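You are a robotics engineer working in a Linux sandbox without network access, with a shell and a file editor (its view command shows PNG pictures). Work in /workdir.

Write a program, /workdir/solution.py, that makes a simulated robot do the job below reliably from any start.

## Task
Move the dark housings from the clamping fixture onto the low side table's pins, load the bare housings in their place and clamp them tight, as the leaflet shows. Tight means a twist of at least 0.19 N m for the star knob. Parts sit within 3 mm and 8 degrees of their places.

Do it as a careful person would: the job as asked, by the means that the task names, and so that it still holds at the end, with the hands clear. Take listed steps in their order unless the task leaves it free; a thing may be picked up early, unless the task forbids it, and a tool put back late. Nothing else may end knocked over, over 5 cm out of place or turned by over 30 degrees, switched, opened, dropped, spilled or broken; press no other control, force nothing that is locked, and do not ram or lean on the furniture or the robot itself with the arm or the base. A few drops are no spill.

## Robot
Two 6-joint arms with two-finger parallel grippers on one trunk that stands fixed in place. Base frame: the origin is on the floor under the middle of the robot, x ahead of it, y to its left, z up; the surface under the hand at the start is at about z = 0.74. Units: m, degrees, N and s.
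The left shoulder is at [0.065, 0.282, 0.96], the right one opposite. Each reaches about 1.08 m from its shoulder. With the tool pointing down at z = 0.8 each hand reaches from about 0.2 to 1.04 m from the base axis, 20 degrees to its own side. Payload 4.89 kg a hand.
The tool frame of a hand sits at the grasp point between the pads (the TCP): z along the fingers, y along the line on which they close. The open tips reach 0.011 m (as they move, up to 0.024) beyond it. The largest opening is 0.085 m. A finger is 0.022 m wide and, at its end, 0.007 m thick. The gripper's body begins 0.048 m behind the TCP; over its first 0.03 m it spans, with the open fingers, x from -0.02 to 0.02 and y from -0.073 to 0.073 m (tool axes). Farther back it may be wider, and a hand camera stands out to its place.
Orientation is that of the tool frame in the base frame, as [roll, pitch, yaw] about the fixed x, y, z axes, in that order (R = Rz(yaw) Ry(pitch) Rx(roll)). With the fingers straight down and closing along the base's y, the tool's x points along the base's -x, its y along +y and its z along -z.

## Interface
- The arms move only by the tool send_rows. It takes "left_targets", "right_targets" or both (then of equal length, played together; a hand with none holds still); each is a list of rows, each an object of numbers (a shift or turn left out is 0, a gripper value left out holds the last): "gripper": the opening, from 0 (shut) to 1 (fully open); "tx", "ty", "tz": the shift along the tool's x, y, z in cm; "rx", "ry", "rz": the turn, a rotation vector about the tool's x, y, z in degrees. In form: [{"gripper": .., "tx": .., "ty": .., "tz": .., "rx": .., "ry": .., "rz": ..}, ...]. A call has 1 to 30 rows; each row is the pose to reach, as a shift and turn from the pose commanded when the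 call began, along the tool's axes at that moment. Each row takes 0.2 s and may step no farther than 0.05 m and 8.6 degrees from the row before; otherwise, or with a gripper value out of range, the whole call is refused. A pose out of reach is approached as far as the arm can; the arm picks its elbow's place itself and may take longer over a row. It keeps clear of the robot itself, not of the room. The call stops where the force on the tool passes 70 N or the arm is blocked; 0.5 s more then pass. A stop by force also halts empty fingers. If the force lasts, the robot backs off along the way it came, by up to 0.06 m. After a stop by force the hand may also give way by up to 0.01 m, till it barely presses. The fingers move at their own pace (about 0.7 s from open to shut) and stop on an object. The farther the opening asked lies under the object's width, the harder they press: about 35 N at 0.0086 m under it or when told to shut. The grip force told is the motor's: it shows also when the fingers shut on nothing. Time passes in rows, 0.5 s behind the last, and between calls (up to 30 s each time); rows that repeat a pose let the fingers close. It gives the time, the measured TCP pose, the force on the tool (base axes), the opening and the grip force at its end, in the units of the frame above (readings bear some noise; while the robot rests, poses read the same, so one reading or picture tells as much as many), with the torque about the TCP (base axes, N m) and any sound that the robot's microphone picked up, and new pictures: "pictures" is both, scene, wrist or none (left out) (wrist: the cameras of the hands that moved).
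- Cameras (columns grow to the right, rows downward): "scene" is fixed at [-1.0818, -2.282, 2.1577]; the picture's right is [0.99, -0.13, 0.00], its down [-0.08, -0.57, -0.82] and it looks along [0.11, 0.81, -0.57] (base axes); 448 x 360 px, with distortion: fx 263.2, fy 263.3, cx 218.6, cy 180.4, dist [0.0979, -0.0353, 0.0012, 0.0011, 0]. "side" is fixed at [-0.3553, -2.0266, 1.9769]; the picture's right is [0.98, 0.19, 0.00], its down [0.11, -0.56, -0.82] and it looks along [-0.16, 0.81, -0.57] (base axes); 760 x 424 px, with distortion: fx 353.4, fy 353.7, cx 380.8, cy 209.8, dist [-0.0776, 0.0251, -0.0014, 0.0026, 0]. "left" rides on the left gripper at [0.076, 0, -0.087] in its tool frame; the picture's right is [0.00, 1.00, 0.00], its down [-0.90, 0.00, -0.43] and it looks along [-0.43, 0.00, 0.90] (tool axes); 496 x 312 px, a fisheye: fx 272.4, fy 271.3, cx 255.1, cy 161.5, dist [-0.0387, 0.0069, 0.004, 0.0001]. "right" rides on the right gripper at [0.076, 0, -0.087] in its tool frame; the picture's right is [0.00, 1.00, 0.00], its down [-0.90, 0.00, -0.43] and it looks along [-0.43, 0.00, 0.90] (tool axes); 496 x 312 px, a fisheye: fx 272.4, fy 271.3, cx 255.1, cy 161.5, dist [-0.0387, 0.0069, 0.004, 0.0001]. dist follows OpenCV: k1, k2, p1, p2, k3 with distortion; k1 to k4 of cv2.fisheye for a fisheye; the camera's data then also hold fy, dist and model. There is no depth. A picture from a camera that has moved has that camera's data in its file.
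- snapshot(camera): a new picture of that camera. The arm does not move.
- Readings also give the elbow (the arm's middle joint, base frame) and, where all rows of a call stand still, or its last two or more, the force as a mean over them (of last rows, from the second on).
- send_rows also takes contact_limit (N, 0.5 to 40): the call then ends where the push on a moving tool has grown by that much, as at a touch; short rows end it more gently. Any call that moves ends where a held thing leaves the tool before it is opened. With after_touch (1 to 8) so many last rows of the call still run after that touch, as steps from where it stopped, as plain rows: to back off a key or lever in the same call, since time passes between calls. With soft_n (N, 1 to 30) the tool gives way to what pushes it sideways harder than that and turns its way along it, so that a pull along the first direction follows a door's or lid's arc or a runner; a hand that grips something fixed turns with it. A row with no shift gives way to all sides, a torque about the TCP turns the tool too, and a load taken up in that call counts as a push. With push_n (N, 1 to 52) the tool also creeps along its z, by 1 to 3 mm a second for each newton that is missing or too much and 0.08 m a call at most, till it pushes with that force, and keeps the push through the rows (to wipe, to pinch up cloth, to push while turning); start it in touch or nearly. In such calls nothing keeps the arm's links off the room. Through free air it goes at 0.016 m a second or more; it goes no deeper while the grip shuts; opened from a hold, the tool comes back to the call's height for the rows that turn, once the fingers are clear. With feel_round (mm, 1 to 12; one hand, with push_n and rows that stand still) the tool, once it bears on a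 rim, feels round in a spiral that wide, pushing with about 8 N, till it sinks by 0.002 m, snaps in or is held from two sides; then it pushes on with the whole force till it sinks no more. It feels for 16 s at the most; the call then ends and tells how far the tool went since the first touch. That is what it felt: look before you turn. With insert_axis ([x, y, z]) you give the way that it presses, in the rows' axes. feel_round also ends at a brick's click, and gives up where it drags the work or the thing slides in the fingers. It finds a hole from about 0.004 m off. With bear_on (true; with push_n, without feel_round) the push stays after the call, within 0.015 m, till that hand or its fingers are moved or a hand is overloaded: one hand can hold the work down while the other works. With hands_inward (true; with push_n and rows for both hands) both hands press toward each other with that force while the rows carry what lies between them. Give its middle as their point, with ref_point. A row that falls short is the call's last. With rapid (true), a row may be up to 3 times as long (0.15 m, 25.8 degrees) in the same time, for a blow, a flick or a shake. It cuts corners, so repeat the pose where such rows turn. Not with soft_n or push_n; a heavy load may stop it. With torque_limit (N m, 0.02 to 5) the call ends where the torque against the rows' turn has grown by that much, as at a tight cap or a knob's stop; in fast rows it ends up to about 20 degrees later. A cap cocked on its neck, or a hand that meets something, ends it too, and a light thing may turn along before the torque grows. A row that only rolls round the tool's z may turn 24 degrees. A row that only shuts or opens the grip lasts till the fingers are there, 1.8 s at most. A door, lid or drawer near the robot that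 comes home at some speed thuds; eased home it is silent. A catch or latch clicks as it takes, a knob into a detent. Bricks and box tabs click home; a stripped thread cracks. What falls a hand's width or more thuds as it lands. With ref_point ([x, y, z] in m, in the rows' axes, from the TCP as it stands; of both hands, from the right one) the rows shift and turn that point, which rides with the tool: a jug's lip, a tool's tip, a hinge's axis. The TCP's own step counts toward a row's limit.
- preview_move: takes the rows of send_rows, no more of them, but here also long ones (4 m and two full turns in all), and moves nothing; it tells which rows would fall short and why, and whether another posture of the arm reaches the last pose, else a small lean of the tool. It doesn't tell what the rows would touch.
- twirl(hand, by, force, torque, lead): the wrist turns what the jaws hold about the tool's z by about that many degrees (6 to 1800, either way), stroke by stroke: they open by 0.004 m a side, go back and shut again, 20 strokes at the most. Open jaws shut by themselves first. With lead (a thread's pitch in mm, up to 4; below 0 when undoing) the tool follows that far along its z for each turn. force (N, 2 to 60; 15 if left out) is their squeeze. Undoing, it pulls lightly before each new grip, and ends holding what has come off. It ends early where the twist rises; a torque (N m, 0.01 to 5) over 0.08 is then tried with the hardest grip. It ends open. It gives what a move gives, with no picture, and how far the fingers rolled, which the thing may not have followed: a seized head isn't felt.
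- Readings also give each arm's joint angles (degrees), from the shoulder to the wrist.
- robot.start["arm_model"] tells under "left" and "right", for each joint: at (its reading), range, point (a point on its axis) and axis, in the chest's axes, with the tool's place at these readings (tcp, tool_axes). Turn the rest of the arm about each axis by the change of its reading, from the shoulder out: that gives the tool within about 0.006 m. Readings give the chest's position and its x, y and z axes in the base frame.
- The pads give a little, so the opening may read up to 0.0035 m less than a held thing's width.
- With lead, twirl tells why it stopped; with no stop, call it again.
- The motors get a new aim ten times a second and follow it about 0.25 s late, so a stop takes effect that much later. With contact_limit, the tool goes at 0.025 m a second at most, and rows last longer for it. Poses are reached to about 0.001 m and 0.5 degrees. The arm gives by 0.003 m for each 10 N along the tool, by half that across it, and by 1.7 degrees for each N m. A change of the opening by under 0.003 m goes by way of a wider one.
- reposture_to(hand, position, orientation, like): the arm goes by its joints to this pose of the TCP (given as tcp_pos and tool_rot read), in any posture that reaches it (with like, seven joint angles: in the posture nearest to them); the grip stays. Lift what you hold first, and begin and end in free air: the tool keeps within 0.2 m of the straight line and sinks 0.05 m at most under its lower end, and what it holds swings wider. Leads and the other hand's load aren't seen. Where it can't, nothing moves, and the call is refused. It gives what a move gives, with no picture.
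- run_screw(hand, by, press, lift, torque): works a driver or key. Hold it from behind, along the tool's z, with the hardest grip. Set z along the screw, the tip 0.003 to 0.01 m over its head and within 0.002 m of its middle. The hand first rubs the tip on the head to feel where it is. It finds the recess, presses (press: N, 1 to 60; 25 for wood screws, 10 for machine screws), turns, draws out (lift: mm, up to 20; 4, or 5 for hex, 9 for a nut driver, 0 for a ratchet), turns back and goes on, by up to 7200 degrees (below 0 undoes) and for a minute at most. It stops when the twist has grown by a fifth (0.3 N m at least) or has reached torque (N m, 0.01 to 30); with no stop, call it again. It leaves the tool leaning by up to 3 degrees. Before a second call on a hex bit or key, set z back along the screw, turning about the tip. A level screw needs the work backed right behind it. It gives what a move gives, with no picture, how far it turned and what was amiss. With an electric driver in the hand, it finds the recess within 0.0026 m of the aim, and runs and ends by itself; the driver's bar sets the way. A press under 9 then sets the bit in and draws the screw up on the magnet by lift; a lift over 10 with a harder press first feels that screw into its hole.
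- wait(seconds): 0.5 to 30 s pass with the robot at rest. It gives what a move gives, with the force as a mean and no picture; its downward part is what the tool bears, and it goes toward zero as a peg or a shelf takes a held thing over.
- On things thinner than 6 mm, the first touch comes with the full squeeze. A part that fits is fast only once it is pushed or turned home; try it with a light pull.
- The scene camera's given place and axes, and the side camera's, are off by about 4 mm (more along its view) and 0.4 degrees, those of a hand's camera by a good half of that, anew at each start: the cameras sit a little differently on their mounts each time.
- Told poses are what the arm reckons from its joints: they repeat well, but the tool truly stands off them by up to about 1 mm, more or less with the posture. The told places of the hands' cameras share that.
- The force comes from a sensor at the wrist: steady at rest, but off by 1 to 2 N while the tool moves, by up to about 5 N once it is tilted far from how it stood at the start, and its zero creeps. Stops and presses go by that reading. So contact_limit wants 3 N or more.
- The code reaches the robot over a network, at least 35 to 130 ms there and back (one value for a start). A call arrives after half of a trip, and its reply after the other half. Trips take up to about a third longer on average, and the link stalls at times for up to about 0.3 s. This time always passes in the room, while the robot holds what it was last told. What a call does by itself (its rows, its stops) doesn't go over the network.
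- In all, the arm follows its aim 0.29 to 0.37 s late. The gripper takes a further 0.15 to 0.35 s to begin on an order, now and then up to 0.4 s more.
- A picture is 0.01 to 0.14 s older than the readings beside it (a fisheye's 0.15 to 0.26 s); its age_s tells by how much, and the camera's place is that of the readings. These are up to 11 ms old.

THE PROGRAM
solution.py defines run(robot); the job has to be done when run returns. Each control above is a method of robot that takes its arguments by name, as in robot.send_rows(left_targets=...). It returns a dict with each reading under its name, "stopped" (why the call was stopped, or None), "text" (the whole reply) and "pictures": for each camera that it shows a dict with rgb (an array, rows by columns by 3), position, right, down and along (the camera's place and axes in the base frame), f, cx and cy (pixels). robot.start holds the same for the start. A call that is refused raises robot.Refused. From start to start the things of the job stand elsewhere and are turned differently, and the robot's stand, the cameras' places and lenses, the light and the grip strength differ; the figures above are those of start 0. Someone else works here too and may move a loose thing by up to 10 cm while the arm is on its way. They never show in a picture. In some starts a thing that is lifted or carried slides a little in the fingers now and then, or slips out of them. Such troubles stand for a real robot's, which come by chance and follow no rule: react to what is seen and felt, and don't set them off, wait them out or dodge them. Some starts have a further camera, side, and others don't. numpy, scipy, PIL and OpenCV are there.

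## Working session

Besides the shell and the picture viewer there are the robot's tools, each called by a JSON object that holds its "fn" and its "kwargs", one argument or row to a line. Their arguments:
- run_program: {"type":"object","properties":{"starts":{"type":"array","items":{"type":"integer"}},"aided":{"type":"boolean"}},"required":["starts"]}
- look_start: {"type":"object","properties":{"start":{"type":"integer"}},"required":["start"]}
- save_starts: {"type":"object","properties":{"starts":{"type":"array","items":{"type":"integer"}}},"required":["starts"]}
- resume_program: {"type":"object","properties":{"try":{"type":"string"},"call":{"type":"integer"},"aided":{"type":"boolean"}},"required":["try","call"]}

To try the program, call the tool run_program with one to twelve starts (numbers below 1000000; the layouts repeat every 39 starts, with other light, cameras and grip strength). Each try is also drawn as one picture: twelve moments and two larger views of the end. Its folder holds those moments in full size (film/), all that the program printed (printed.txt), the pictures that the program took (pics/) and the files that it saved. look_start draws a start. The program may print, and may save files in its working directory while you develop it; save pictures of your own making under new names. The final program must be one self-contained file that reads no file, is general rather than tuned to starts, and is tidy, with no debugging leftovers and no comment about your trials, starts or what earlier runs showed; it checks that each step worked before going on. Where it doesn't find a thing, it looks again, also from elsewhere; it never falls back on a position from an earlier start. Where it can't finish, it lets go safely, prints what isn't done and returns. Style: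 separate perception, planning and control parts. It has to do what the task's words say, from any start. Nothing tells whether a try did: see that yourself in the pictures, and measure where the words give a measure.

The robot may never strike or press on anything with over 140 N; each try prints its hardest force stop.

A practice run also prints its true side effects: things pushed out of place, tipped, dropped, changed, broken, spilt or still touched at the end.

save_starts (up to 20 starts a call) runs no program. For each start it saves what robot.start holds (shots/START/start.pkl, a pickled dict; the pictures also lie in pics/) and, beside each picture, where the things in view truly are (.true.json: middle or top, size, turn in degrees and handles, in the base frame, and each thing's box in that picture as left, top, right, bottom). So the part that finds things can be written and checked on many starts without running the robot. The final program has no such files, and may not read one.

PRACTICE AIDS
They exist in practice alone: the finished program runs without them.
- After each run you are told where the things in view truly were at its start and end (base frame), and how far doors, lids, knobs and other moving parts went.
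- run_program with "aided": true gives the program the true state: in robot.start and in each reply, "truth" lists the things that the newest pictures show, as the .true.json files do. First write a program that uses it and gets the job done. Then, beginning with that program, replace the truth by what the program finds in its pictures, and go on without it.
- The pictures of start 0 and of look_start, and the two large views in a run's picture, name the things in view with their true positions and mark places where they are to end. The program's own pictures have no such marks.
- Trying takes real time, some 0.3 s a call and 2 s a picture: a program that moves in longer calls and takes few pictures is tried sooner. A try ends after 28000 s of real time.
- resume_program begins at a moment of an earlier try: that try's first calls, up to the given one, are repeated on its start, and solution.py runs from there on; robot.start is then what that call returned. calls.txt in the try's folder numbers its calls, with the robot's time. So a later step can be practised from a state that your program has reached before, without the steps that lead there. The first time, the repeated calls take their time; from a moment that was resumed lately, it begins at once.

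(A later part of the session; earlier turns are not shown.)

```bash
cd /workdir; cat src/52_worker.py src/60_job.py
```

```text
# ---------------------------------------------------------------------------------------------
# Control: looking, picking, placing and tightening
# ---------------------------------------------------------------------------------------------

# Where the cameras first look at the table from: x, y, turn about the upright, lean.
SURVEY = {"right": [(0.50, -0.62, 0, 10), (0.72, -0.62, -90, 10), (0.58, -0.28, -90, 10), (0.44, -0.30, 0, 15),
                    (0.55, -0.05, 0, 10), (0.76, -0.15, 90, 0), (0.78, -0.45, 90, 15)],
          "left": [(0.55, 0.22, 0, 10), (0.76, 0.05, 0, 0), (0.78, 0.15, -90, 10)]}
SURVEY_Z = 1.08
SEARCH = list(itertools.product((0.5, 0.8), (-0.65, -0.25, 0.15)))
CLOSE = shift(z=-55 * MM)       # from a grip to the last look before it


class Worker:
    """Carries out the steps of the job with both arms, and checks each by sight and touch."""

    def __init__(self, robot):
        self.scene = Scene()
        self.planner = Planner(self.scene, robot.start)
        self.arms = {hand: Arm(robot, hand) for hand in HANDS}
        self.first_views = [View(self.arms[hand].camera, robot.start, hand) for hand in HANDS]
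        self.hold = None        # on the thing that is being carried
        self.meant = None       # its grip as it was planned
        self.focus = None       # the place on the table where the work goes on

    def travel(self, hand, goal):
        """Take a hand over everything to a pose, once the other one is out of the way."""
        for other in HANDS:
            if other != hand:
                self.park(other)
        self._move(hand, goal)

    def park(self, hand):
        if apart(self.arms[hand].pose, PARKED[hand])[0] > 10 * MM:
            self._move(hand, PARKED[hand])

    def survey(self):
        """Look at the whole table, and then closer at each part of it while something is missing."""
        views = list(self.first_views)
        for hand, stations in SURVEY.items():
            views += self._views(hand, [shift(x, y, SURVEY_Z) @ turn("z", yaw) @ turn("y", lean) @ DOWN
                                        for x, y, yaw, lean in stations])
        self.scene.survey(views, calibrate=bool(self.first_views))
        self.first_views = []
        for place in SEARCH:
            if self.scene.missing():
                self.look_around(place)

    def look_around(self, place):
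        views = self._views(*self.planner.viewpoints(place))
        if views:
            self.scene.survey(views)

    def pick(self, hold):
        """Grip a thing and lift it clear."""
        arm = self.arms[hold.hand]
        with self._backing_out(hold):
            self._reach(hold)
            way = self.planner.way_out(hold)
            if way is None:
                raise Trouble(f"the {hold.thing.shape.name} has no way out")
            self._grip(hold)
            if arm.follow(way[1:], pace=5 * MM, guard=15):
                arm.follow(way[2::-1], pace=5 * MM, guard=8)
                raise Trouble(f"the {hold.thing.shape.name} is caught")
        self.scene.things.remove(hold.thing)
        self.hold, self.meant = hold, hold.grip

    def place(self, seats):
        """Set the carried thing onto one of some seats or, failing that, onto a free spot."""
        hold, arm = self.hold, self.arms[self.hold.hand]
        self._measure_grip(arm.look())
        drop = self._choose(seats if hold.grip.steady else []) or self._choose(self.planner.spots(hold.thing))
        if drop is None:
            raise Trouble(f"there is no place for the {hold.thing.shape.name}")
        self.focus = drop.pose[:2, 3]
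        self.travel(hold.hand, shift(z=60 * MM) @ drop.pose @ hold.grip.pose)
        if drop.station:
            self._seat(drop)
        else:
            self._set_down(drop)
        hold.thing.seated = False
        self._let_go()
        self._confirm(hold.thing, [arm.look()], 8 * MM)
        hold.thing.seated = bool(drop.station)

    def tighten(self, hold):
        """Screw the knob down and prove its twist."""
        arm, knob = self.arms[hold.hand], hold.thing
        with self._backing_out(hold):
            self._reach(hold)
            for _ in range(3):
                travel, stopped = arm.screw(900, TWIST)
                knob.pose = shift(z=-travel) @ frame(knob.pose[:3, 3], (arm.pose @ inverse(hold.grip.pose))[:3, :3])
                if stopped:
                    break
            self._grip(hold)
            if not arm.twist(15, TWIST):
                raise Trouble("the star knob still gives way")
        self._back_out(hold)

    def recover(self):
        """After a trouble, free the hands and see anew how things stand."""
        if self.hold:
            self.arms[self.hold.hand].wait(0.5)
            if self._still_held():
                self.place([])
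        self.arms["right"].wait(2.5)
        if self.focus is not None:
            self.look_around(self.focus)
        if self.scene.missing():
            self.survey()

    def withdraw(self):
        """Put down what is still carried, right where it is if need be, and take the hands away."""
        if self.hold:
            with suppress(Trouble):
                self.place([])
        if self.hold:
            arm = self.arms[self.hold.hand]
            with suppress(Trouble):
                arm.follow([shift(z=TABLE_Z - 5 * MM - lowest(arm.pose, self.hold.points)) @ arm.pose], 5 * MM, 5)
            self._let_go()
        for hand in HANDS:
            with suppress(Trouble):
                self.park(hand)

    def _move(self, hand, goal):
        arm = self.arms[hand]
        carried = self.hold and self.hold.hand == hand
        points = self.hold.points if carried else gripper_points(round(arm.opening, 3))
        legs = self.planner.route(hand, arm.pose, goal, points)
        if legs is None:
            self.planner.failures.append(goal)
            arm.follow([shift(z=30 * MM) @ arm.pose], guard=8)
            raise Trouble(f"the {hand} hand has no free way")
        for leg in legs:
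            if np.max(apart(arm.pose, leg) / np.array([[2 * MM], [1.0]])) > 1:
                arm.follow(leg[1:])

    def _views(self, hand, tools):
        """Pictures from those of some tool poses that the hand gets to."""
        views = []
        for tool in tools:
            with suppress(Trouble):
                self.travel(hand, tool)
                self.arms[hand].set_opening(FULL_OPENING)
                views.append(self.arms[hand].look())
        return views

    def _reach(self, hold):
        """Bring the open fingers around a thing, looking twice on the way that it stays put."""
        arm, thing = self.arms[hold.hand], hold.thing
        self.focus = thing.middle[:2]
        arm.set_opening(hold.grip.width + hold.grip.spare)
        self.travel(hold.hand, hold.tool @ APPROACH[-1])
        views = [arm.look()]
        self._confirm(thing, views, 8 * MM)
        if arm.follow([hold.tool @ CLOSE], 5 * MM, guard=6):
            raise Trouble(f"something is in the way of the {thing.shape.name}")
        views.append(arm.look())
        self._confirm(thing, views, 3 * MM)
        if self.planner.cramp(hold, hold.tool, hold.grip.spare, least_slack=0.3) == np.inf:
            raise Trouble(f"there is no room to grip the {thing.shape.name}")
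        arm.follow([hold.tool @ CLOSE])
        if arm.follow([hold.tool], 5 * MM, guard=6) and apart(arm.pose, hold.tool)[0] > 3 * MM:
            raise Trouble(f"the fingers met something beside the {thing.shape.name}")

    def _confirm(self, thing, views, tolerance):
        """Refine a thing's pose; the newest view must show it about where it was thought to be."""
        before = thing.middle
        self.scene.settle(thing, views, play((3, 3, 1.5), (2, 2, 4)))
        fit = self.scene.fit(thing, views[-1:])
        ground(thing)
        if fit < Scene.FAIR_FIT or np.linalg.norm(thing.middle - before) > tolerance:
            raise Trouble(f"the {thing.shape.name} isn't where it was expected")

    def _grip(self, hold):
        arm = self.arms[hold.hand]
        arm.set_opening(0.0)
        expected, hold.grip = hold.grip.width, replace(hold.grip, width=max(hold.grip.width, arm.width))
        if abs(arm.width - expected) > 6 * MM:
            raise Trouble(f"the fingers shut to {arm.width / MM:.0f} mm on the {hold.thing.shape.name}")

    @contextmanager
    def _backing_out(self, hold):
        """On a trouble within, remember where it was and take the hand back."""
        try:
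            yield
        except Trouble:
            self.planner.failures.append(hold.tool)
            self._back_out(hold)
            raise

    def _back_out(self, hold):
        """Open the fingers a little and draw the hand back along them."""
        arm = self.arms[hold.hand]
        arm.set_opening(max(arm.opening, hold.grip.width + NARROW))
        if apart(arm.pose, hold.tool)[0] < 0.9 * HOVER:
            arm.follow([arm.pose @ shift(z=apart(arm.pose, hold.tool)[0] - HOVER)], 15 * MM)

    def _let_go(self):
        """Loosen the grip and slide the pads down from under any rim before the fingers open."""
        hold, self.hold = self.hold, None
        arm = self.arms[hold.hand]
        hold.thing.pose = arm.pose @ inverse(hold.grip.pose)
        ground(hold.thing)
        self.scene.things.append(hold.thing)
        if hold.thing.shape in HOUSINGS:
            sink = np.clip(lowest(arm.pose, hold.grip.points()) - TABLE_Z - 2 * MM, 0.0, 5 * MM)
            arm.set_opening(arm.width + 1.5 * MM)
            with suppress(Trouble):
                arm.follow([shift(z=-sink) @ arm.pose], 2.5 * MM, guard=15)
        self._back_out(hold)

    def _still_held(self):
        """Whether the carried thing is still between the fingers; if not, it counts as missing."""
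        arm = self.arms[self.hold.hand]
        if arm.width < 10 * MM:
            self.focus, self.hold = arm.pose[:2, 3], None
        return self.hold is not None

    def _measure_grip(self, view):
        """See how the carried thing sits in the fingers; a grip that can't be made out isn't steady."""
        hold = self.hold
        if not self._still_held():
            raise Trouble(f"the {hold.thing.shape.name} has slipped out")
        hold.thing.pose = view.tool @ inverse(self.meant.pose)
        if refit(hold.thing, [view], [], play((4, 0.7, 6), (0.8, 7, 5), view.tool[:3, :3])) > 0.3:
            hold.grip = replace(self.meant, pose=inverse(hold.thing.pose) @ view.tool)
        else:
            hold.grip = replace(self.meant, steady=False)

    def _choose(self, drops):
        """The best of some drops for the grip as it was measured, or else as it was planned."""
        return (self.planner.best_drop(self.hold, drops)
                or self.planner.best_drop(replace(self.hold, grip=self.meant), drops))

    def _seat(self, drop):
        """Line the carried thing up over a seat by sight, and lower it till touch tells that it is home."""
        hold, arm = self.hold, self.arms[self.hold.hand]
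        seat, views = inverse(drop.station.pose) @ drop.pose, []
        lead_in = LEAD_IN[hold.thing.shape]
        above = shift(z=lead_in + 7 * MM)
        for aside in ((0, 0), (0, 0), (1, 0), (-1, 0), (0, 1), (0, -1)):
            for _ in range(4):
                views.append(arm.look())
                goal = shift(*np.multiply(aside, 1.5 * MM)) @ self._aim(drop.station, seat, views[-3:])
                distance, angle = apart(arm.pose, above @ goal)
                if distance < 1.5 * MM and angle < 1.5:
                    break
                arm.follow([above @ goal], 5 * MM, guard=8)
            arm.follow([above @ goal])
            if self._press_home(goal, lead_in):
                return
            arm.follow([above @ goal], 10 * MM)
        self.planner.failures.append(goal)
        raise Trouble(f"the {hold.thing.shape.name} doesn't go onto its seat")

    def _aim(self, station, seat, views):
        """The tool pose that seats the carried thing, as the same camera sees it and the station."""
        hold = self.hold
        self._measure_grip(views[-1])
        refit(station, views, self.scene.things + [hold.thing], play((2.5, 2.5, 0.05), (0.02, 0.02, 0.6)))
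        goal = station.pose @ seat @ hold.grip.pose
        if not hold.grip.steady or self.planner.room(hold.hand, goal[None], hold.grip.points(NARROW)) < -MM:
            raise Trouble(f"the {hold.thing.shape.name} has slid too far in the fingers")
        return goal

    def _press_home(self, goal, lead_in):
        """Go down to a seat, on from wherever its pins lead the hand; tells whether it got there."""
        arm, target = self.arms[self.hold.hand], goal
        for guard in (8, 12, 16):
            arm.follow([shift(z=-5 * MM) @ target], 2.5 * MM, guard)
            left = arm.pose[2, 3] - goal[2, 3]
            if not 3.5 * MM < left < lead_in - 2.5 * MM:
                break
            target = shift(z=-left) @ arm.pose
        return left <= 3.5 * MM

    def _set_down(self, drop):
        """Lower the carried thing onto the table."""
        hold, arm = self.hold, self.arms[self.hold.hand]
        self._measure_grip(arm.look())
        goal = drop.pose @ hold.grip.pose
        if not arm.follow([shift(z=25 * MM) @ goal], 5 * MM, guard=6):
            arm.follow([shift(z=-8 * MM) @ goal], 2.5 * MM, guard=5)
        if arm.pose[2, 3] - goal[2, 3] > 8 * MM:
            self.planner.failures.append(goal)
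            raise Trouble(f"the {hold.thing.shape.name} met something on its way down")
# ---------------------------------------------------------------------------------------------
# The job
# ---------------------------------------------------------------------------------------------

@dataclass
class Step:
    """Parts of one shape go onto the seats of a station."""
    words: str
    shape: Shape
    station: Shape
    seats: list


STEPS = [Step("move the dark housings onto the side table's pins", DARK_HOUSING, SIDE_TABLE, SIDE_TABLE.seats),
         Step("load the bare housings onto the fixture's pins", BARE_HOUSING, FIXTURE, FIXTURE.seats),
         Step("put the spider onto the post", SPIDER, FIXTURE, [shift(z=SPIDER_SEAT)]),
         Step("put the star knob onto the stud", KNOB, FIXTURE, [shift(z=KNOB_SEAT)])]
PATIENCE = 14       # moves in a row that bring the job no further


class Job:
    """Does the first step that the scene shows as undone, again and again, till none is left."""

    def __init__(self, robot):
        self.worker = Worker(robot)
        self.scene, self.planner = self.worker.scene, self.worker.planner
        self.tight = False

    def do(self):
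        self.worker.survey()
        troubled, most_seated, idle = False, 0, 0
        while self.undone() and idle < PATIENCE:
            try:
                if troubled or self.scene.missing():
                    self.worker.recover()
                troubled = False
                self.advance()
            except Trouble as trouble:
                print(f"Trouble: {trouble}.")
                troubled = True
            seated = sum(len(self.seated(step)) for step in STEPS)
            most_seated, idle = (seated, 0) if seated > most_seated else (most_seated, idle + 1)
        self.worker.withdraw()

    def undone(self):
        """The words for all that is left to do."""
        left = [step.words for step in STEPS if len(self.seated(step)) < len(step.seats)]
        return left + ["tighten the star knob"] * (not self.tight)

    def seated(self, step):
        """Which part sits on which of a step's seats."""
        slack = KNOB_TRAVEL if step.shape is KNOB else 0.0
        found = {}
        for station, part in itertools.product(self.scene.all(step.station), self.scene.all(step.shape)):
            for index, seat in enumerate(step.seats):
                seats = station.pose @ seat @ turns_of(step.shape)
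                offset = part.pose[:3, 3] - seats[0, :3, 3]
                offset[2] -= np.clip(offset[2], -slack, 0.0)
                error = max(np.linalg.norm(offset) / (4.5 * MM), apart(part.pose, seats)[1].min() / 7)
                if error < (1.7 if part.seated else 1.0):
                    found[index] = part
        return found

    def advance(self):
        for step in STEPS:
            seated = self.seated(step)
            if len(seated) < len(step.seats):
                self.tight = False
                self.load(step, seated)
                return
        self.clamp()

    def clamp(self):
        """Tighten the knob, which has to get far enough down to bear on the spider."""
        knob, fixture = self.scene.all(KNOB)[0], self.scene.all(FIXTURE)[0]
        hold = self.planner.best_grip(knob)
        if hold is None:
            raise Trouble("the star knob is out of reach")
        self.worker.tighten(hold)
        if knob.pose[2, 3] - fixture.pose[2, 3] > KNOB_SEAT - KNOB_TRAVEL / 2:
            raise Trouble("the star knob binds before it bears on the spider")
        self.tight = True

    def load(self, step, seated):
        """Bring one more part to its seat, or else make room for that."""
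        loose = [part for part in self.scene.all(step.shape) if part not in seated.values()]
        seats = [Drop(pose, station=station) for station in self.scene.all(step.station)
                 for index, seat in enumerate(step.seats) if index not in seated
                 for pose in station.pose @ seat @ turns_of(step.shape)]
        if not loose or not seats:
            raise Trouble(f"no {step.station.name if loose else step.shape.name} is in sight")
        hold = self.planner.best_hold(loose, seats)
        if hold is None:
            hold, seats = self.clearing(loose, seats), []
        self.worker.pick(hold)
        self.worker.place(seats)
        if len(self.seated(step)) == len(step.seats) > 1:
            self.worker.look_around(self.scene.all(step.station)[0].middle[:2])

    def clearing(self, loose, seats):
        """A hold on the nearest part that may be in the way of some others or of their seats."""
        done = [part for step in STEPS for part in self.seated(step).values()]
        blocked = np.array([part.middle for part in loose] + [seat.pose[:3, 3] for seat in seats])
        gap = {part: np.linalg.norm(blocked - part.middle, axis=1).min() for part in self.scene.things
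               if part.shape in PARTS and part not in done + loose}
        for part in sorted(gap, key=gap.get):
            hold = gap[part] < 0.2 and self.planner.best_hold([part], [])
            if hold:
                return hold
        self.worker.focus = loose[0].middle[:2]
        raise Trouble(f"no grip on the {loose[0].shape.name} is free")


def run(robot):
    job = Job(robot)
    job.do()
    if job.undone():
        print("Not done: " + "; ".join(job.undone()) + ".")
    else:
        print(f"Done: all parts are seated, and the star knob has borne a twist of {TWIST} N m.")
```

```bash
cd /workdir; cat src/00_head.py src/10_geometry.py src/20_shapes.py src/30_views.py
```

```text
"""Change the housings on a clamping fixture.

The dark housings go onto the side table's pins, the bare ones onto the fixture's pins, then
the spider goes onto the post and the star knob is screwed tight. The parts of this file:

    geometry     poses and outlines
    shapes       what the things and the gripper look like
    perception   finds the things in the pictures of the hands' cameras
    planning     chooses grasps, free spots and paths that touch nothing
    control      moves the arms and checks every step
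    job          the order of the work
"""
import itertools
from contextlib import contextmanager, suppress
from dataclasses import dataclass, replace
from functools import cache, cached_property

import cv2
import numpy as np
from scipy.linalg import block_diag
from scipy.spatial import ConvexHull
from scipy.spatial.transform import Rotation

MM = 0.001
TABLE_Z = 0.74
HANDS = ("right", "left")
TWIST = 0.38        # N m; twice what counts as tight
# ---------------------------------------------------------------------------------------------
# Geometry
# ---------------------------------------------------------------------------------------------

def frame(position=(0.0, 0.0, 0.0), rotation=np.eye(3)):
    """A pose as a 4 x 4 matrix, or a stack of them."""
    position, rotation = np.asarray(position, float), np.asarray(rotation, float)
    pose = np.zeros(np.broadcast_shapes(position.shape[:-1], rotation.shape[:-2]) + (4, 4))
    pose[..., :3, :3], pose[..., :3, 3], pose[..., 3, 3] = rotation, position, 1.0
    return pose


def shift(x=0.0, y=0.0, z=0.0):
    return frame((x, y, z))


def turn(axis, degrees):
    return frame(rotation=Rotation.from_euler(axis, degrees, degrees=True).as_matrix())


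def motion(step):
    """The pose for a shift and a rotation vector, given as six numbers."""
    return frame(step[..., :3], Rotation.from_rotvec(step[..., 3:]).as_matrix())


def step_of(pose):
    """The shift and the rotation vector of a pose, as six numbers."""
    rotation = Rotation.from_matrix(pose[..., :3, :3]).as_rotvec()
    return np.concatenate([pose[..., :3, 3], rotation], axis=-1)


def inverse(pose):
    return np.linalg.inv(pose)


def carry(pose, points):
    """Points given in a frame (or in each of a stack of frames), in that frame's parent."""
    return points @ np.swapaxes(pose[..., :3, :3], -1, -2) + pose[..., None, :3, 3]


def nudged(pose, step, pivot):
    """A pose shifted and turned about a pivot, all in base axes."""
    return frame(pivot) @ motion(step) @ frame(-pivot) @ pose


def apart(first, second):
    """Distance (m) and angle (degrees) between two poses."""
    step = step_of(inverse(first) @ second)
    return np.linalg.norm(step[..., :3], axis=-1), np.degrees(np.linalg.norm(step[..., 3:], axis=-1))


def lean_of(pose):
    """Angle (degrees) between a frame's z axis and the upright."""
    return np.degrees(np.arccos(np.clip(pose[..., 2, 2], -1.0, 1.0)))


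def unit(vectors):
    return vectors / (np.linalg.norm(vectors, axis=-1, keepdims=True) + 1e-12)


def rounded(*circles):
    """The anticlockwise convex outline around circles given as (x, y, radius)."""
    angles = np.radians(np.arange(0, 360, 15))
    ring = np.c_[np.cos(angles), np.sin(angles)]
    points = np.vstack([(x, y) + ring * radius * 1.005 for x, y, radius in circles])
    return points[ConvexHull(points).vertices]


def box(x0, x1, y0, y1):
    x0, x1, y0, y1 = *sorted((x0, x1)), *sorted((y0, y1))
    return np.array([(x0, y0), (x1, y0), (x1, y1), (x0, y1)], float)


def along(outline, spacing):
    """Evenly spaced points on a closed outline, and its direction at each."""
    sides = np.roll(outline, -1, axis=0) - outline
    lengths = np.linalg.norm(sides, axis=1)
    ends = np.cumsum(lengths)
    count = max(6, round(ends[-1] / spacing))
    places = (np.arange(count) + 0.5) * ends[-1] / count
    side = np.searchsorted(ends, places)
    directions = unit(sides[side])
    return outline[side] + directions * (places - ends[side] + lengths[side])[:, None], directions


def outward(directions):
    """The level outward normals of an anticlockwise outline."""
    return np.c_[directions[:, 1], -directions[:, 0], np.zeros(len(directions))]


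def at_height(points, z):
    return np.c_[points, np.full(len(points), float(z))]


def depth_in(outline, place):
    """How far a place lies inside an outline (negative outside)."""
    return cv2.pointPolygonTest(outline.astype(np.float32), (float(place[0]), float(place[1])), True)
# ---------------------------------------------------------------------------------------------
# Shapes (dimensions in mm, each shape in its own frame with z up from its underside)
# ---------------------------------------------------------------------------------------------

GREEN, DARK, LIGHT, YELLOW, BLUE, TAN, CREAM, MASKED, NOT_DARK = range(9)
UP = np.array([0.0, 0.0, 1.0])
NEAR = 20 * MM


class Shape:
    """A rigid body made of convex prisms, with the contours and colours that a camera sees."""

    def __init__(self, name, spacing, symmetry=1):
        self.name = name
        self.spacing = spacing
        self.symmetry = symmetry            # how often a full turn about z brings it onto itself
        self.solids = []                    # (face planes, lowest corner, highest corner)
        self.skin = np.zeros((0, 3))        # points spread over the surface
        self.contours = np.zeros((0, 14))   # point, direction, both faces' normals, is a crease, range
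        self.patches = np.zeros((0, 8))     # point, normal, colour, weight
        self.seats = []                     # poses that it offers to other things

    def prism(self, outline, low, high, seen="top side bottom", place=np.eye(4)):
        """Add a convex prism; `seen` names the edges that show in pictures."""
        corners = carry(place, np.vstack([at_height(outline, low), at_height(outline, high)]) * MM)
        planes = np.unique(ConvexHull(corners).equations.round(7), axis=0)
        self.solids.append((planes, corners.min(axis=0), corners.max(axis=0)))
        points, directions = along(outline, self.spacing)
        for name, z, face in (("top", high, UP), ("bottom", low, -UP)):
            if name in seen:
                self._contour(at_height(points, z), at_height(directions, 0), outward(directions), face, 1, place)
        count = max(1, round((high - low) / self.spacing))
        if "side" in seen:
            faces = outward(unit(np.roll(outline, -1, axis=0) - outline))
            before = np.roll(faces, 1, axis=0)
            for z in low + (np.arange(count) + 0.5) * (high - low) / count:
                self._contour(at_height(outline, z), UP, faces, before, np.sum(faces * before, 1) < 0.7, place)
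        rings = [at_height(points, z) * MM for z in np.linspace(low, high, count + 1)]
        self.skin = np.vstack([self.skin, carry(place, np.vstack(rings))] + [corners] * (len(outline) < 9))

    def mark(self, outline, z, within=np.inf):
        """Add the contour of a hole or of a spot in a level face, which shows within some distance."""
        points, directions = along(outline, self.spacing)
        self._contour(at_height(points, z), at_height(directions, 0), UP, UP, 1, np.eye(4), within * MM)

    def colour(self, points, normals, colour, weight):
        """Add surface points of one colour, which share a weight."""
        columns = [np.broadcast_to(normals, points.shape), np.tile((colour, weight / len(points)), (len(points), 1))]
        self.patches = np.vstack([self.patches, np.hstack([points * MM] + columns)])

    def colour_ring(self, outline, z, spacing, colour, weight, normal=UP):
        self.colour(at_height(along(outline, spacing)[0], z), normal, colour, weight)

    def colour_wall(self, outline, heights, spacing, colour, weight):
        points, directions = along(outline, spacing)
        for z in heights:
            self.colour(at_height(points, z), outward(directions), colour, weight / len(heights))

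    def _contour(self, points, direction, face, other_face, crease, place, within=np.inf):
        vectors = [np.broadcast_to(v, points.shape) @ place[:3, :3].T for v in (direction, face, other_face)]
        rows = np.c_[carry(place, points * MM), np.hstack(vectors), np.broadcast_to(crease, len(points)),
                     np.full(len(points), within)]
        self.contours = np.vstack([self.contours, rows])

    @cached_property
    def middle(self):
        return (self.skin.min(axis=0) + self.skin.max(axis=0)) / 2

    @cached_property
    def radius(self):
        return np.linalg.norm(self.skin - self.middle, axis=1).max()

    @cached_property
    def pivot(self):
        """The middle of what shows from above."""
        return np.average(self.patches[:, :3], axis=0, weights=self.patches[:, 7] * (self.patches[:, 5] > 0))

    def distance(self, points, limit):
        """How far at least points lie outside the body (negative inside), up to a limit."""
        nearest = np.full(len(points), limit)
        for planes, low, high in self.solids:
            outside_box = np.maximum(low - points, points - high).max(axis=1)
            close = np.flatnonzero(outside_box < limit)
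            outside = (points[close] @ planes[:, :3].T + planes[:, 3]).max(axis=1)
            nearest[close] = np.minimum(nearest[close], np.maximum(outside, outside_box[close]))
        return nearest

    def hides(self, points, eye, margin=-0.7 * MM):
        """Which points the body, grown by a margin, hides from an eye."""
        planes = np.vstack([solid[0] for solid in self.solids])
        firsts = np.cumsum([0] + [len(solid[0]) for solid in self.solids[:-1]])
        start = points @ planes[:, :3].T + planes[:, 3] - margin
        slope = planes[:, :3] @ eye + planes[:, 3] - margin - start + 1e-12
        crossing = -start / slope
        enters = np.maximum.reduceat(np.where(slope < 0, crossing, 0.0), firsts, axis=1)
        leaves = np.minimum.reduceat(np.where(slope > 0, crossing, 1.0), firsts, axis=1)
        return np.any(np.maximum(enters, 0.0) < np.minimum(leaves, 1.0), axis=1)


def disc(x, y, radius):
    return rounded((x, y, radius))


def housing_shape(name, colour):
    """A diamond foot, a drop-shaped body and a cap with a bright boss; x points to the dot."""
    shape = Shape(name, spacing=6)
    shape.prism(rounded((-2, 0, 27.6), (39, 0, 8), (-38, 0, 9)), 0, 6, "top bottom")
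    shape.prism(HOUSING_BODY, 6, 71, "side")
    shape.prism(rounded((-2, 0, 26.5), (18.5, 0, 12.5)), 71, 77, "top bottom")
    shape.prism(disc(-2, 0, 13), 77, 84, "top")
    shape.mark(disc(-2, 0, 6.7), 84)
    shape.mark(disc(22.9, 0, 4.5), 77.3)
    shape.mark(disc(-2, 0, 13), 77, within=150)
    for angle in np.radians((60, 120, 180, 240, 300)):
        shape.mark(disc(-2 + 22 * np.cos(angle), 22 * np.sin(angle), 2.2), 78.5, within=150)
    shape.mark(disc(39, 0, 2.9), 6)
    shape.mark(disc(-38, 0, 3.9), 6)
    shape.colour_wall(HOUSING_BODY, (15, 30, 45, 62), 14, colour, 10)
    shape.colour_ring(disc(-2, 0, 19), 77, 20, colour, 1.5)
    shape.colour(at_height(np.array([(x * 33, y * 9) for x in (1, -1) for y in (1, -1)]), 6), UP, colour, 1.5)
    shape.colour_ring(rounded((0, 0, 20), (30, 0, 5), (-30, 0, 5)), 0, 20, colour, 4, -UP)
    shape.colour_ring(disc(-2, 0, 10), 84, 8, LIGHT, 1.5)
    shape.colour_ring(disc(-2, 0, 2.5), 84, 4, DARK, 1)
    shape.colour_ring(disc(22.9, 0, 1.5), 77, 4, YELLOW, 1.5)
    return shape


def spider_shape():
    """A hub with a square hole along x and y, and four arms on the diagonals."""
    shape = Shape("spider", spacing=7, symmetry=4)
    shape.prism(disc(0, 0, 18), 0, 20, "top side")
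    shape.mark(box(-7, 7, -7, 7), 20)
    for x in (49.5, -49.5):
        shape.prism(rounded((x, 49.5, 10), (-x, -49.5, 10)), 0, 10, "top bottom")
        shape.colour(at_height(np.outer((-1, -0.7, -0.4, 0.4, 0.7, 1), (x, 49.5)), 10), UP, TAN, 2)
    shape.colour_ring(disc(0, 0, 13), 20, 10, TAN, 1)
    return shape


def knob_shape():
    """A six-pointed star with a point along x."""
    shape = Shape("star knob", spacing=3, symmetry=6)
    angles = np.radians(np.arange(0, 360, 30))
    star = np.c_[np.cos(angles), np.sin(angles)] * np.tile((20.0, 16.5), 6)[:, None]
    shape.prism(star[::2], 0, 20, "")
    shape.mark(star, 20)
    shape.mark(disc(0, 0, 4.2), 20)
    shape.colour_ring(disc(0, 0, 13), 20, 7, DARK, 2)
    shape.colour_wall(disc(0, 0, 17), (6, 14), 12, DARK, 2)
    shape.colour_ring(disc(0, 0, 29), 0, 15, NOT_DARK, 2)
    return shape


def add_seat(shape, x, y, base, top, toward, colour):
    """A round pad between a yellow-collared and a dark pin; `toward` is +1 or -1 along y."""
    shape.prism(disc(x, y, 22), base, top, "top")
    shape.colour_ring(disc(x, y, 14), top, 15, colour, 1)
    for offset, collar in ((41, YELLOW), (-36, DARK)):
        shape.prism(disc(x, y + toward * offset, 7.5), base, top, "top")
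        shape.prism(box(x - 3, x + 3, y + toward * offset - 3, y + toward * offset + 3), top, top + 15, "")
        shape.colour_ring(disc(x, y + toward * offset, 4.5), top, 5, collar, 0.5)
    shape.seats.append(shift(x * MM, (y + 2 * toward) * MM, top * MM) @ turn("z", 90 * toward))


def fixture_shape():
    shape = Shape("fixture", spacing=9, symmetry=2)
    shape.prism(box(-95, 95, -125, 125), 0, 14, "top")
    shape.colour_ring(box(-86, 86, -116, 116), 14, 40, LIGHT, 6)
    shape.colour_ring(box(-110, 110, -140, 140), 0, 45, GREEN, 5)
    for x, y in itertools.product((1, -1), repeat=2):
        add_seat(shape, 50 * x, 50 * y, 14, 26, y, LIGHT)
        shape.mark(disc(82 * x, 112 * y, 4), 14)
    shape.prism(box(-6.9, 6.9, -6.9, 6.9), 14, 122, "side")
    shape.prism(disc(0, 0, 3.7), 122, 144, "top")
    return shape


def side_table_shape():
    shape = Shape("side table", spacing=9)
    shape.prism(box(-98, 98, -126, 120), 54, 62.5, "")
    shape.mark(box(-95.8, 95.8, -123.8, 117.6), 62.5)
    shape.colour_ring(box(-80, 80, -114, 108), 62.5, 40, BLUE, 6)
    shape.colour_ring(box(-10, 10, -100, 100), 62.5, 50, BLUE, 2)
    for x, y in itertools.product((1, -1), repeat=2):
        add_seat(shape, 48 * x, 59 * y, 62, 69, -1, CREAM)
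        leg = np.array([83 * x, 108 * y - 3])
        shape.prism(leg + box(-15, 15, -15, 15), 0, 3, "")
        shape.prism(leg + box(-8, 8, -8, 8), 3, 54, "")
    return shape


def leaflet_shape():
    """A sheet that leans back on a prop, away from its lower edge along y."""
    shape = Shape("leaflet", spacing=25)
    length, sheet = 306, turn("y", -60)
    shape.prism(box(0, length, -210, 210), -2, 0, "top", sheet)
    shape.prism(np.array([(5, 0), (193, 0), (153, 256)]), -208, 208, "", turn("x", 90))
    face = np.array(list(itertools.product(np.linspace(0.05, 0.95, 6) * length, np.linspace(-204, 204, 7), [0])))
    shape.colour(carry(sheet, face), sheet[:3, 2], CREAM, 6)
    border = [(-8, y) for y in range(-200, 201, 50)] + [(x, y) for x in (2, 10, 20) for y in (-218, 218)]
    shape.colour(at_height(np.array(border), 0), UP, GREEN, 3)
    return shape


def finger_reach(opening):
    """How far the finger tips stand beyond the TCP at an opening."""
    return np.sqrt((57.5 * MM) ** 2 - (opening / 2 - 5.7 * MM) ** 2) - 33 * MM


def finger_shape(opening):
    """Both fingers with their knuckles, in the tool frame."""
    shape = Shape("gripper", spacing=12)
    half, tip = opening / 2 / MM, finger_reach(opening) / MM
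    for side in (1, -1):
        shape.prism(box(-11, 11, side * half, side * (half + 7.5)), tip - 7, tip, "")
        shape.prism(box(-11, 11, side * half, side * (half + 13.5)), tip - 39, tip - 7, "")
        shape.prism(box(-20, 20, side * (half - 2), side * (half + 32)), -50, tip - 42, "")
        shape.prism(box(-20, 20, side * 25, side * 73), -100, -48, "")
    return shape


@cache
def gripper_points(opening):
    """Points all over the gripper and its camera, in the tool frame."""
    shape = finger_shape(opening)
    shape.spacing = 18
    shape.prism(box(-20, 20, -25, 25), -90, -48, "")
    shape.prism(box(-55, -30, -30, 30), -118, -82, "")
    shape.prism(box(60, 100, -16, 16), -115, -83, "")
    shape.prism(disc(0, 0, 40), -150, -90, "")
    undersides = np.array([(0, 0, -48), (70, 0, -83), (80, 0, -83), (90, 0, -83), (48, 0, -100)]) * MM
    return np.vstack([shape.skin, undersides])


HOUSING_BODY = rounded((-2, 0, 25), (18.5, 0, 11))
DARK_HOUSING = housing_shape("dark housing", DARK)
BARE_HOUSING = housing_shape("bare housing", LIGHT)
SPIDER = spider_shape()
KNOB = knob_shape()
FIXTURE = fixture_shape()
SIDE_TABLE = side_table_shape()
LEAFLET = leaflet_shape()

STATIONS = (SIDE_TABLE, FIXTURE, LEAFLET)
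HOUSINGS = (DARK_HOUSING, BARE_HOUSING)
PARTS = (*HOUSINGS, SPIDER, KNOB)
EXPECTED = {SIDE_TABLE: 1, FIXTURE: 1, LEAFLET: 1, DARK_HOUSING: 4, BARE_HOUSING: 4, SPIDER: 1, KNOB: 1}

SPIDER_SEAT, KNOB_SEAT = 110 * MM, 138 * MM     # heights on the fixture; the knob's is where its thread starts
KNOB_TRAVEL = 8 * MM
THREAD_LEAD = 1.25 * MM
LEAD_IN = {DARK_HOUSING: 15 * MM, BARE_HOUSING: 15 * MM, SPIDER: 34 * MM, KNOB: 6 * MM}    # from a pin's tip down


def turns_of(shape):
    """The turns about z in which a shape fits its seat."""
    return np.array([turn("z", yaw) for yaw in range(0, 360, 10 if shape is KNOB else 360 // shape.symmetry)])


@dataclass(eq=False)
class Thing:
    """A shape at a pose in the base frame."""
    shape: Shape
    pose: np.ndarray
    seated: bool = False        # was felt and seen to go home on a seat

    @property
    def middle(self):
        return carry(self.pose, self.shape.middle[None])[0]

    @property
    def pivot(self):
        return carry(self.pose, self.shape.pivot[None])[0]

    def distance(self, points, limit=NEAR):
        return self.shape.distance(carry(inverse(self.pose), points), limit)
# ---------------------------------------------------------------------------------------------
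# Perception: pictures
# ---------------------------------------------------------------------------------------------

# Log ratios red/green and blue/green of each colour, relative to those of the table top.
TINTS = {GREEN: (0.0, 0.0), LIGHT: (0.17, 0.15), YELLOW: (0.27, -0.22), BLUE: (-0.02, 0.33),
         TAN: (0.40, -0.07), CREAM: (0.21, 0.05)}
DARK_BELOW = -0.25      # log brightness, relative to the table top, under which grey is dark
FACINGS = np.radians(np.arange(0, 180, 22.5))


def tool_pose(reading, hand):
    rotation = Rotation.from_euler("xyz", reading[f"{hand}_tool_rot"], degrees=True)
    return frame(reading[f"{hand}_tcp_pos"], rotation.as_matrix())


class Camera:
    """A hand's camera, with what the pictures have told about its mount and its colours."""

    def __init__(self):
        self.mount = np.zeros(6)
        self.table_colour = np.log([105.0, 128.0, 122.0])

    def colours_of(self, rgb):
        """The colour class of each pixel, judged against the green table top."""
        logs = np.log(rgb + 8.0)
        red, green, blue = np.moveaxis(logs, -1, 0)
        table = (green - (red + blue) / 2 > 0.07) & (green > blue - 0.03) & (green > np.maximum(red + 0.06, 4.2))
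        if table.mean() > 0.03:
            self.table_colour = np.median(logs[table], axis=0)
        logs -= self.table_colour
        red, blue = logs[..., 0] - logs[..., 1], logs[..., 2] - logs[..., 1]
        misfit = [(red - tint[0]) ** 2 + (blue - tint[1]) ** 2 for tint in TINTS.values()]
        colours = np.array(list(TINTS), np.uint8)[np.argmin(misfit, axis=0)]
        brightness = logs.mean(axis=-1)
        colours[np.isin(colours, (LIGHT, CREAM)) & (brightness < DARK_BELOW)] = DARK
        colours[brightness < -0.8] = DARK
        return colours


class View:
    """One fisheye picture of a hand's camera."""

    def __init__(self, camera, reading, hand):
        picture = reading["pictures"][hand]
        axes = np.transpose([picture["right"], picture["down"], picture["along"]])
        self.camera = camera
        self.told = frame(picture["position"], Rotation.from_matrix(axes).as_matrix())
        self.focal = np.array([picture["f"], picture["fy"]])
        self.centre = np.array([picture["cx"], picture["cy"]])
        self.lens = np.r_[picture["dist"][::-1], 1.0]
        self.tool = tool_pose(reading, hand)
        smooth = cv2.GaussianBlur(np.array(picture["rgb"], np.float32), (0, 0), 0.7)
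        self.slopes = [cv2.Sobel(smooth, -1, *order, scale=0.125) for order in ((1, 0), (0, 1))]
        self.colours = camera.colours_of(smooth)
        self._mask_gripper(reading[f"{hand}_gripper_width"])

    @property
    def pose(self):
        return self.told @ motion(self.camera.mount)

    def project(self, points):
        """Pixel coordinates of points in the base frame."""
        pose = self.pose
        local = (points - pose[:3, 3]) @ pose[:3, :3]
        radius = np.hypot(local[..., 0], local[..., 1]) + 1e-9
        angle = np.minimum(np.arctan2(radius, local[..., 2]), 1.5)
        scale = angle * np.polyval(self.lens, angle ** 2) / radius
        return local[..., :2] * scale[..., None] * self.focal + self.centre

    def colours_at(self, pixels):
        """Colour classes at pixel coordinates; MASKED outside the picture and on the gripper."""
        return self.colours[self.cells(pixels)]

    def cells(self, pixels):
        """The rows and the columns nearest to pixel coordinates."""
        index = np.clip(np.rint(pixels), 0, np.array(self.colours.shape[::-1]) - 1).astype(int)
        return index[..., 1], index[..., 0]

    @cached_property
    def nearness(self):
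        """For each of some directions, how near each pixel lies to an edge that faces that way (0 to 1)."""
        channel = np.argmax(np.hypot(*self.slopes), axis=-1)[..., None]
        du, dv = (np.take_along_axis(slope, channel, axis=-1)[..., 0] for slope in self.slopes)
        edges = cv2.Canny(np.int16(du * 16), np.int16(dv * 16), 32, 64, L2gradient=True) > 0
        alike = np.abs(np.cos(np.arctan2(dv, du) - FACINGS[:, None, None])) > 0.92
        distances = [cv2.distanceTransform(np.uint8(~(edges & way & (self.colours != MASKED))), cv2.DIST_L2, 3)
                     for way in alike]
        return np.exp(-np.square(np.minimum(distances, 20.0) / 2.7))

    def _mask_gripper(self, opening):
        height, width = self.colours.shape
        pixels = np.stack(np.meshgrid(np.arange(1.5, width, 4), np.arange(1.5, height, 4)), axis=-1)
        offsets = (pixels - self.centre) / self.focal
        bent = np.linalg.norm(offsets, axis=-1, keepdims=True)
        angle = bent / np.polyval(self.lens, bent ** 2)
        rays = np.concatenate([unit(offsets) * np.sin(angle), np.cos(angle)], axis=-1)
        in_tool = inverse(self.tool) @ self.pose
        hidden = finger_shape(opening).hides(carry(in_tool, rays.reshape(-1, 3)), in_tool[:3, 3], 1.5 * MM)
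        mask = cv2.resize(hidden.reshape(rays.shape[:2]).astype(np.uint8), (width, height))
        self.colours[mask > 0] = MASKED
        self.colours[:3] = self.colours[-3:] = self.colours[:, :3] = self.colours[:, -3:] = MASKED
```

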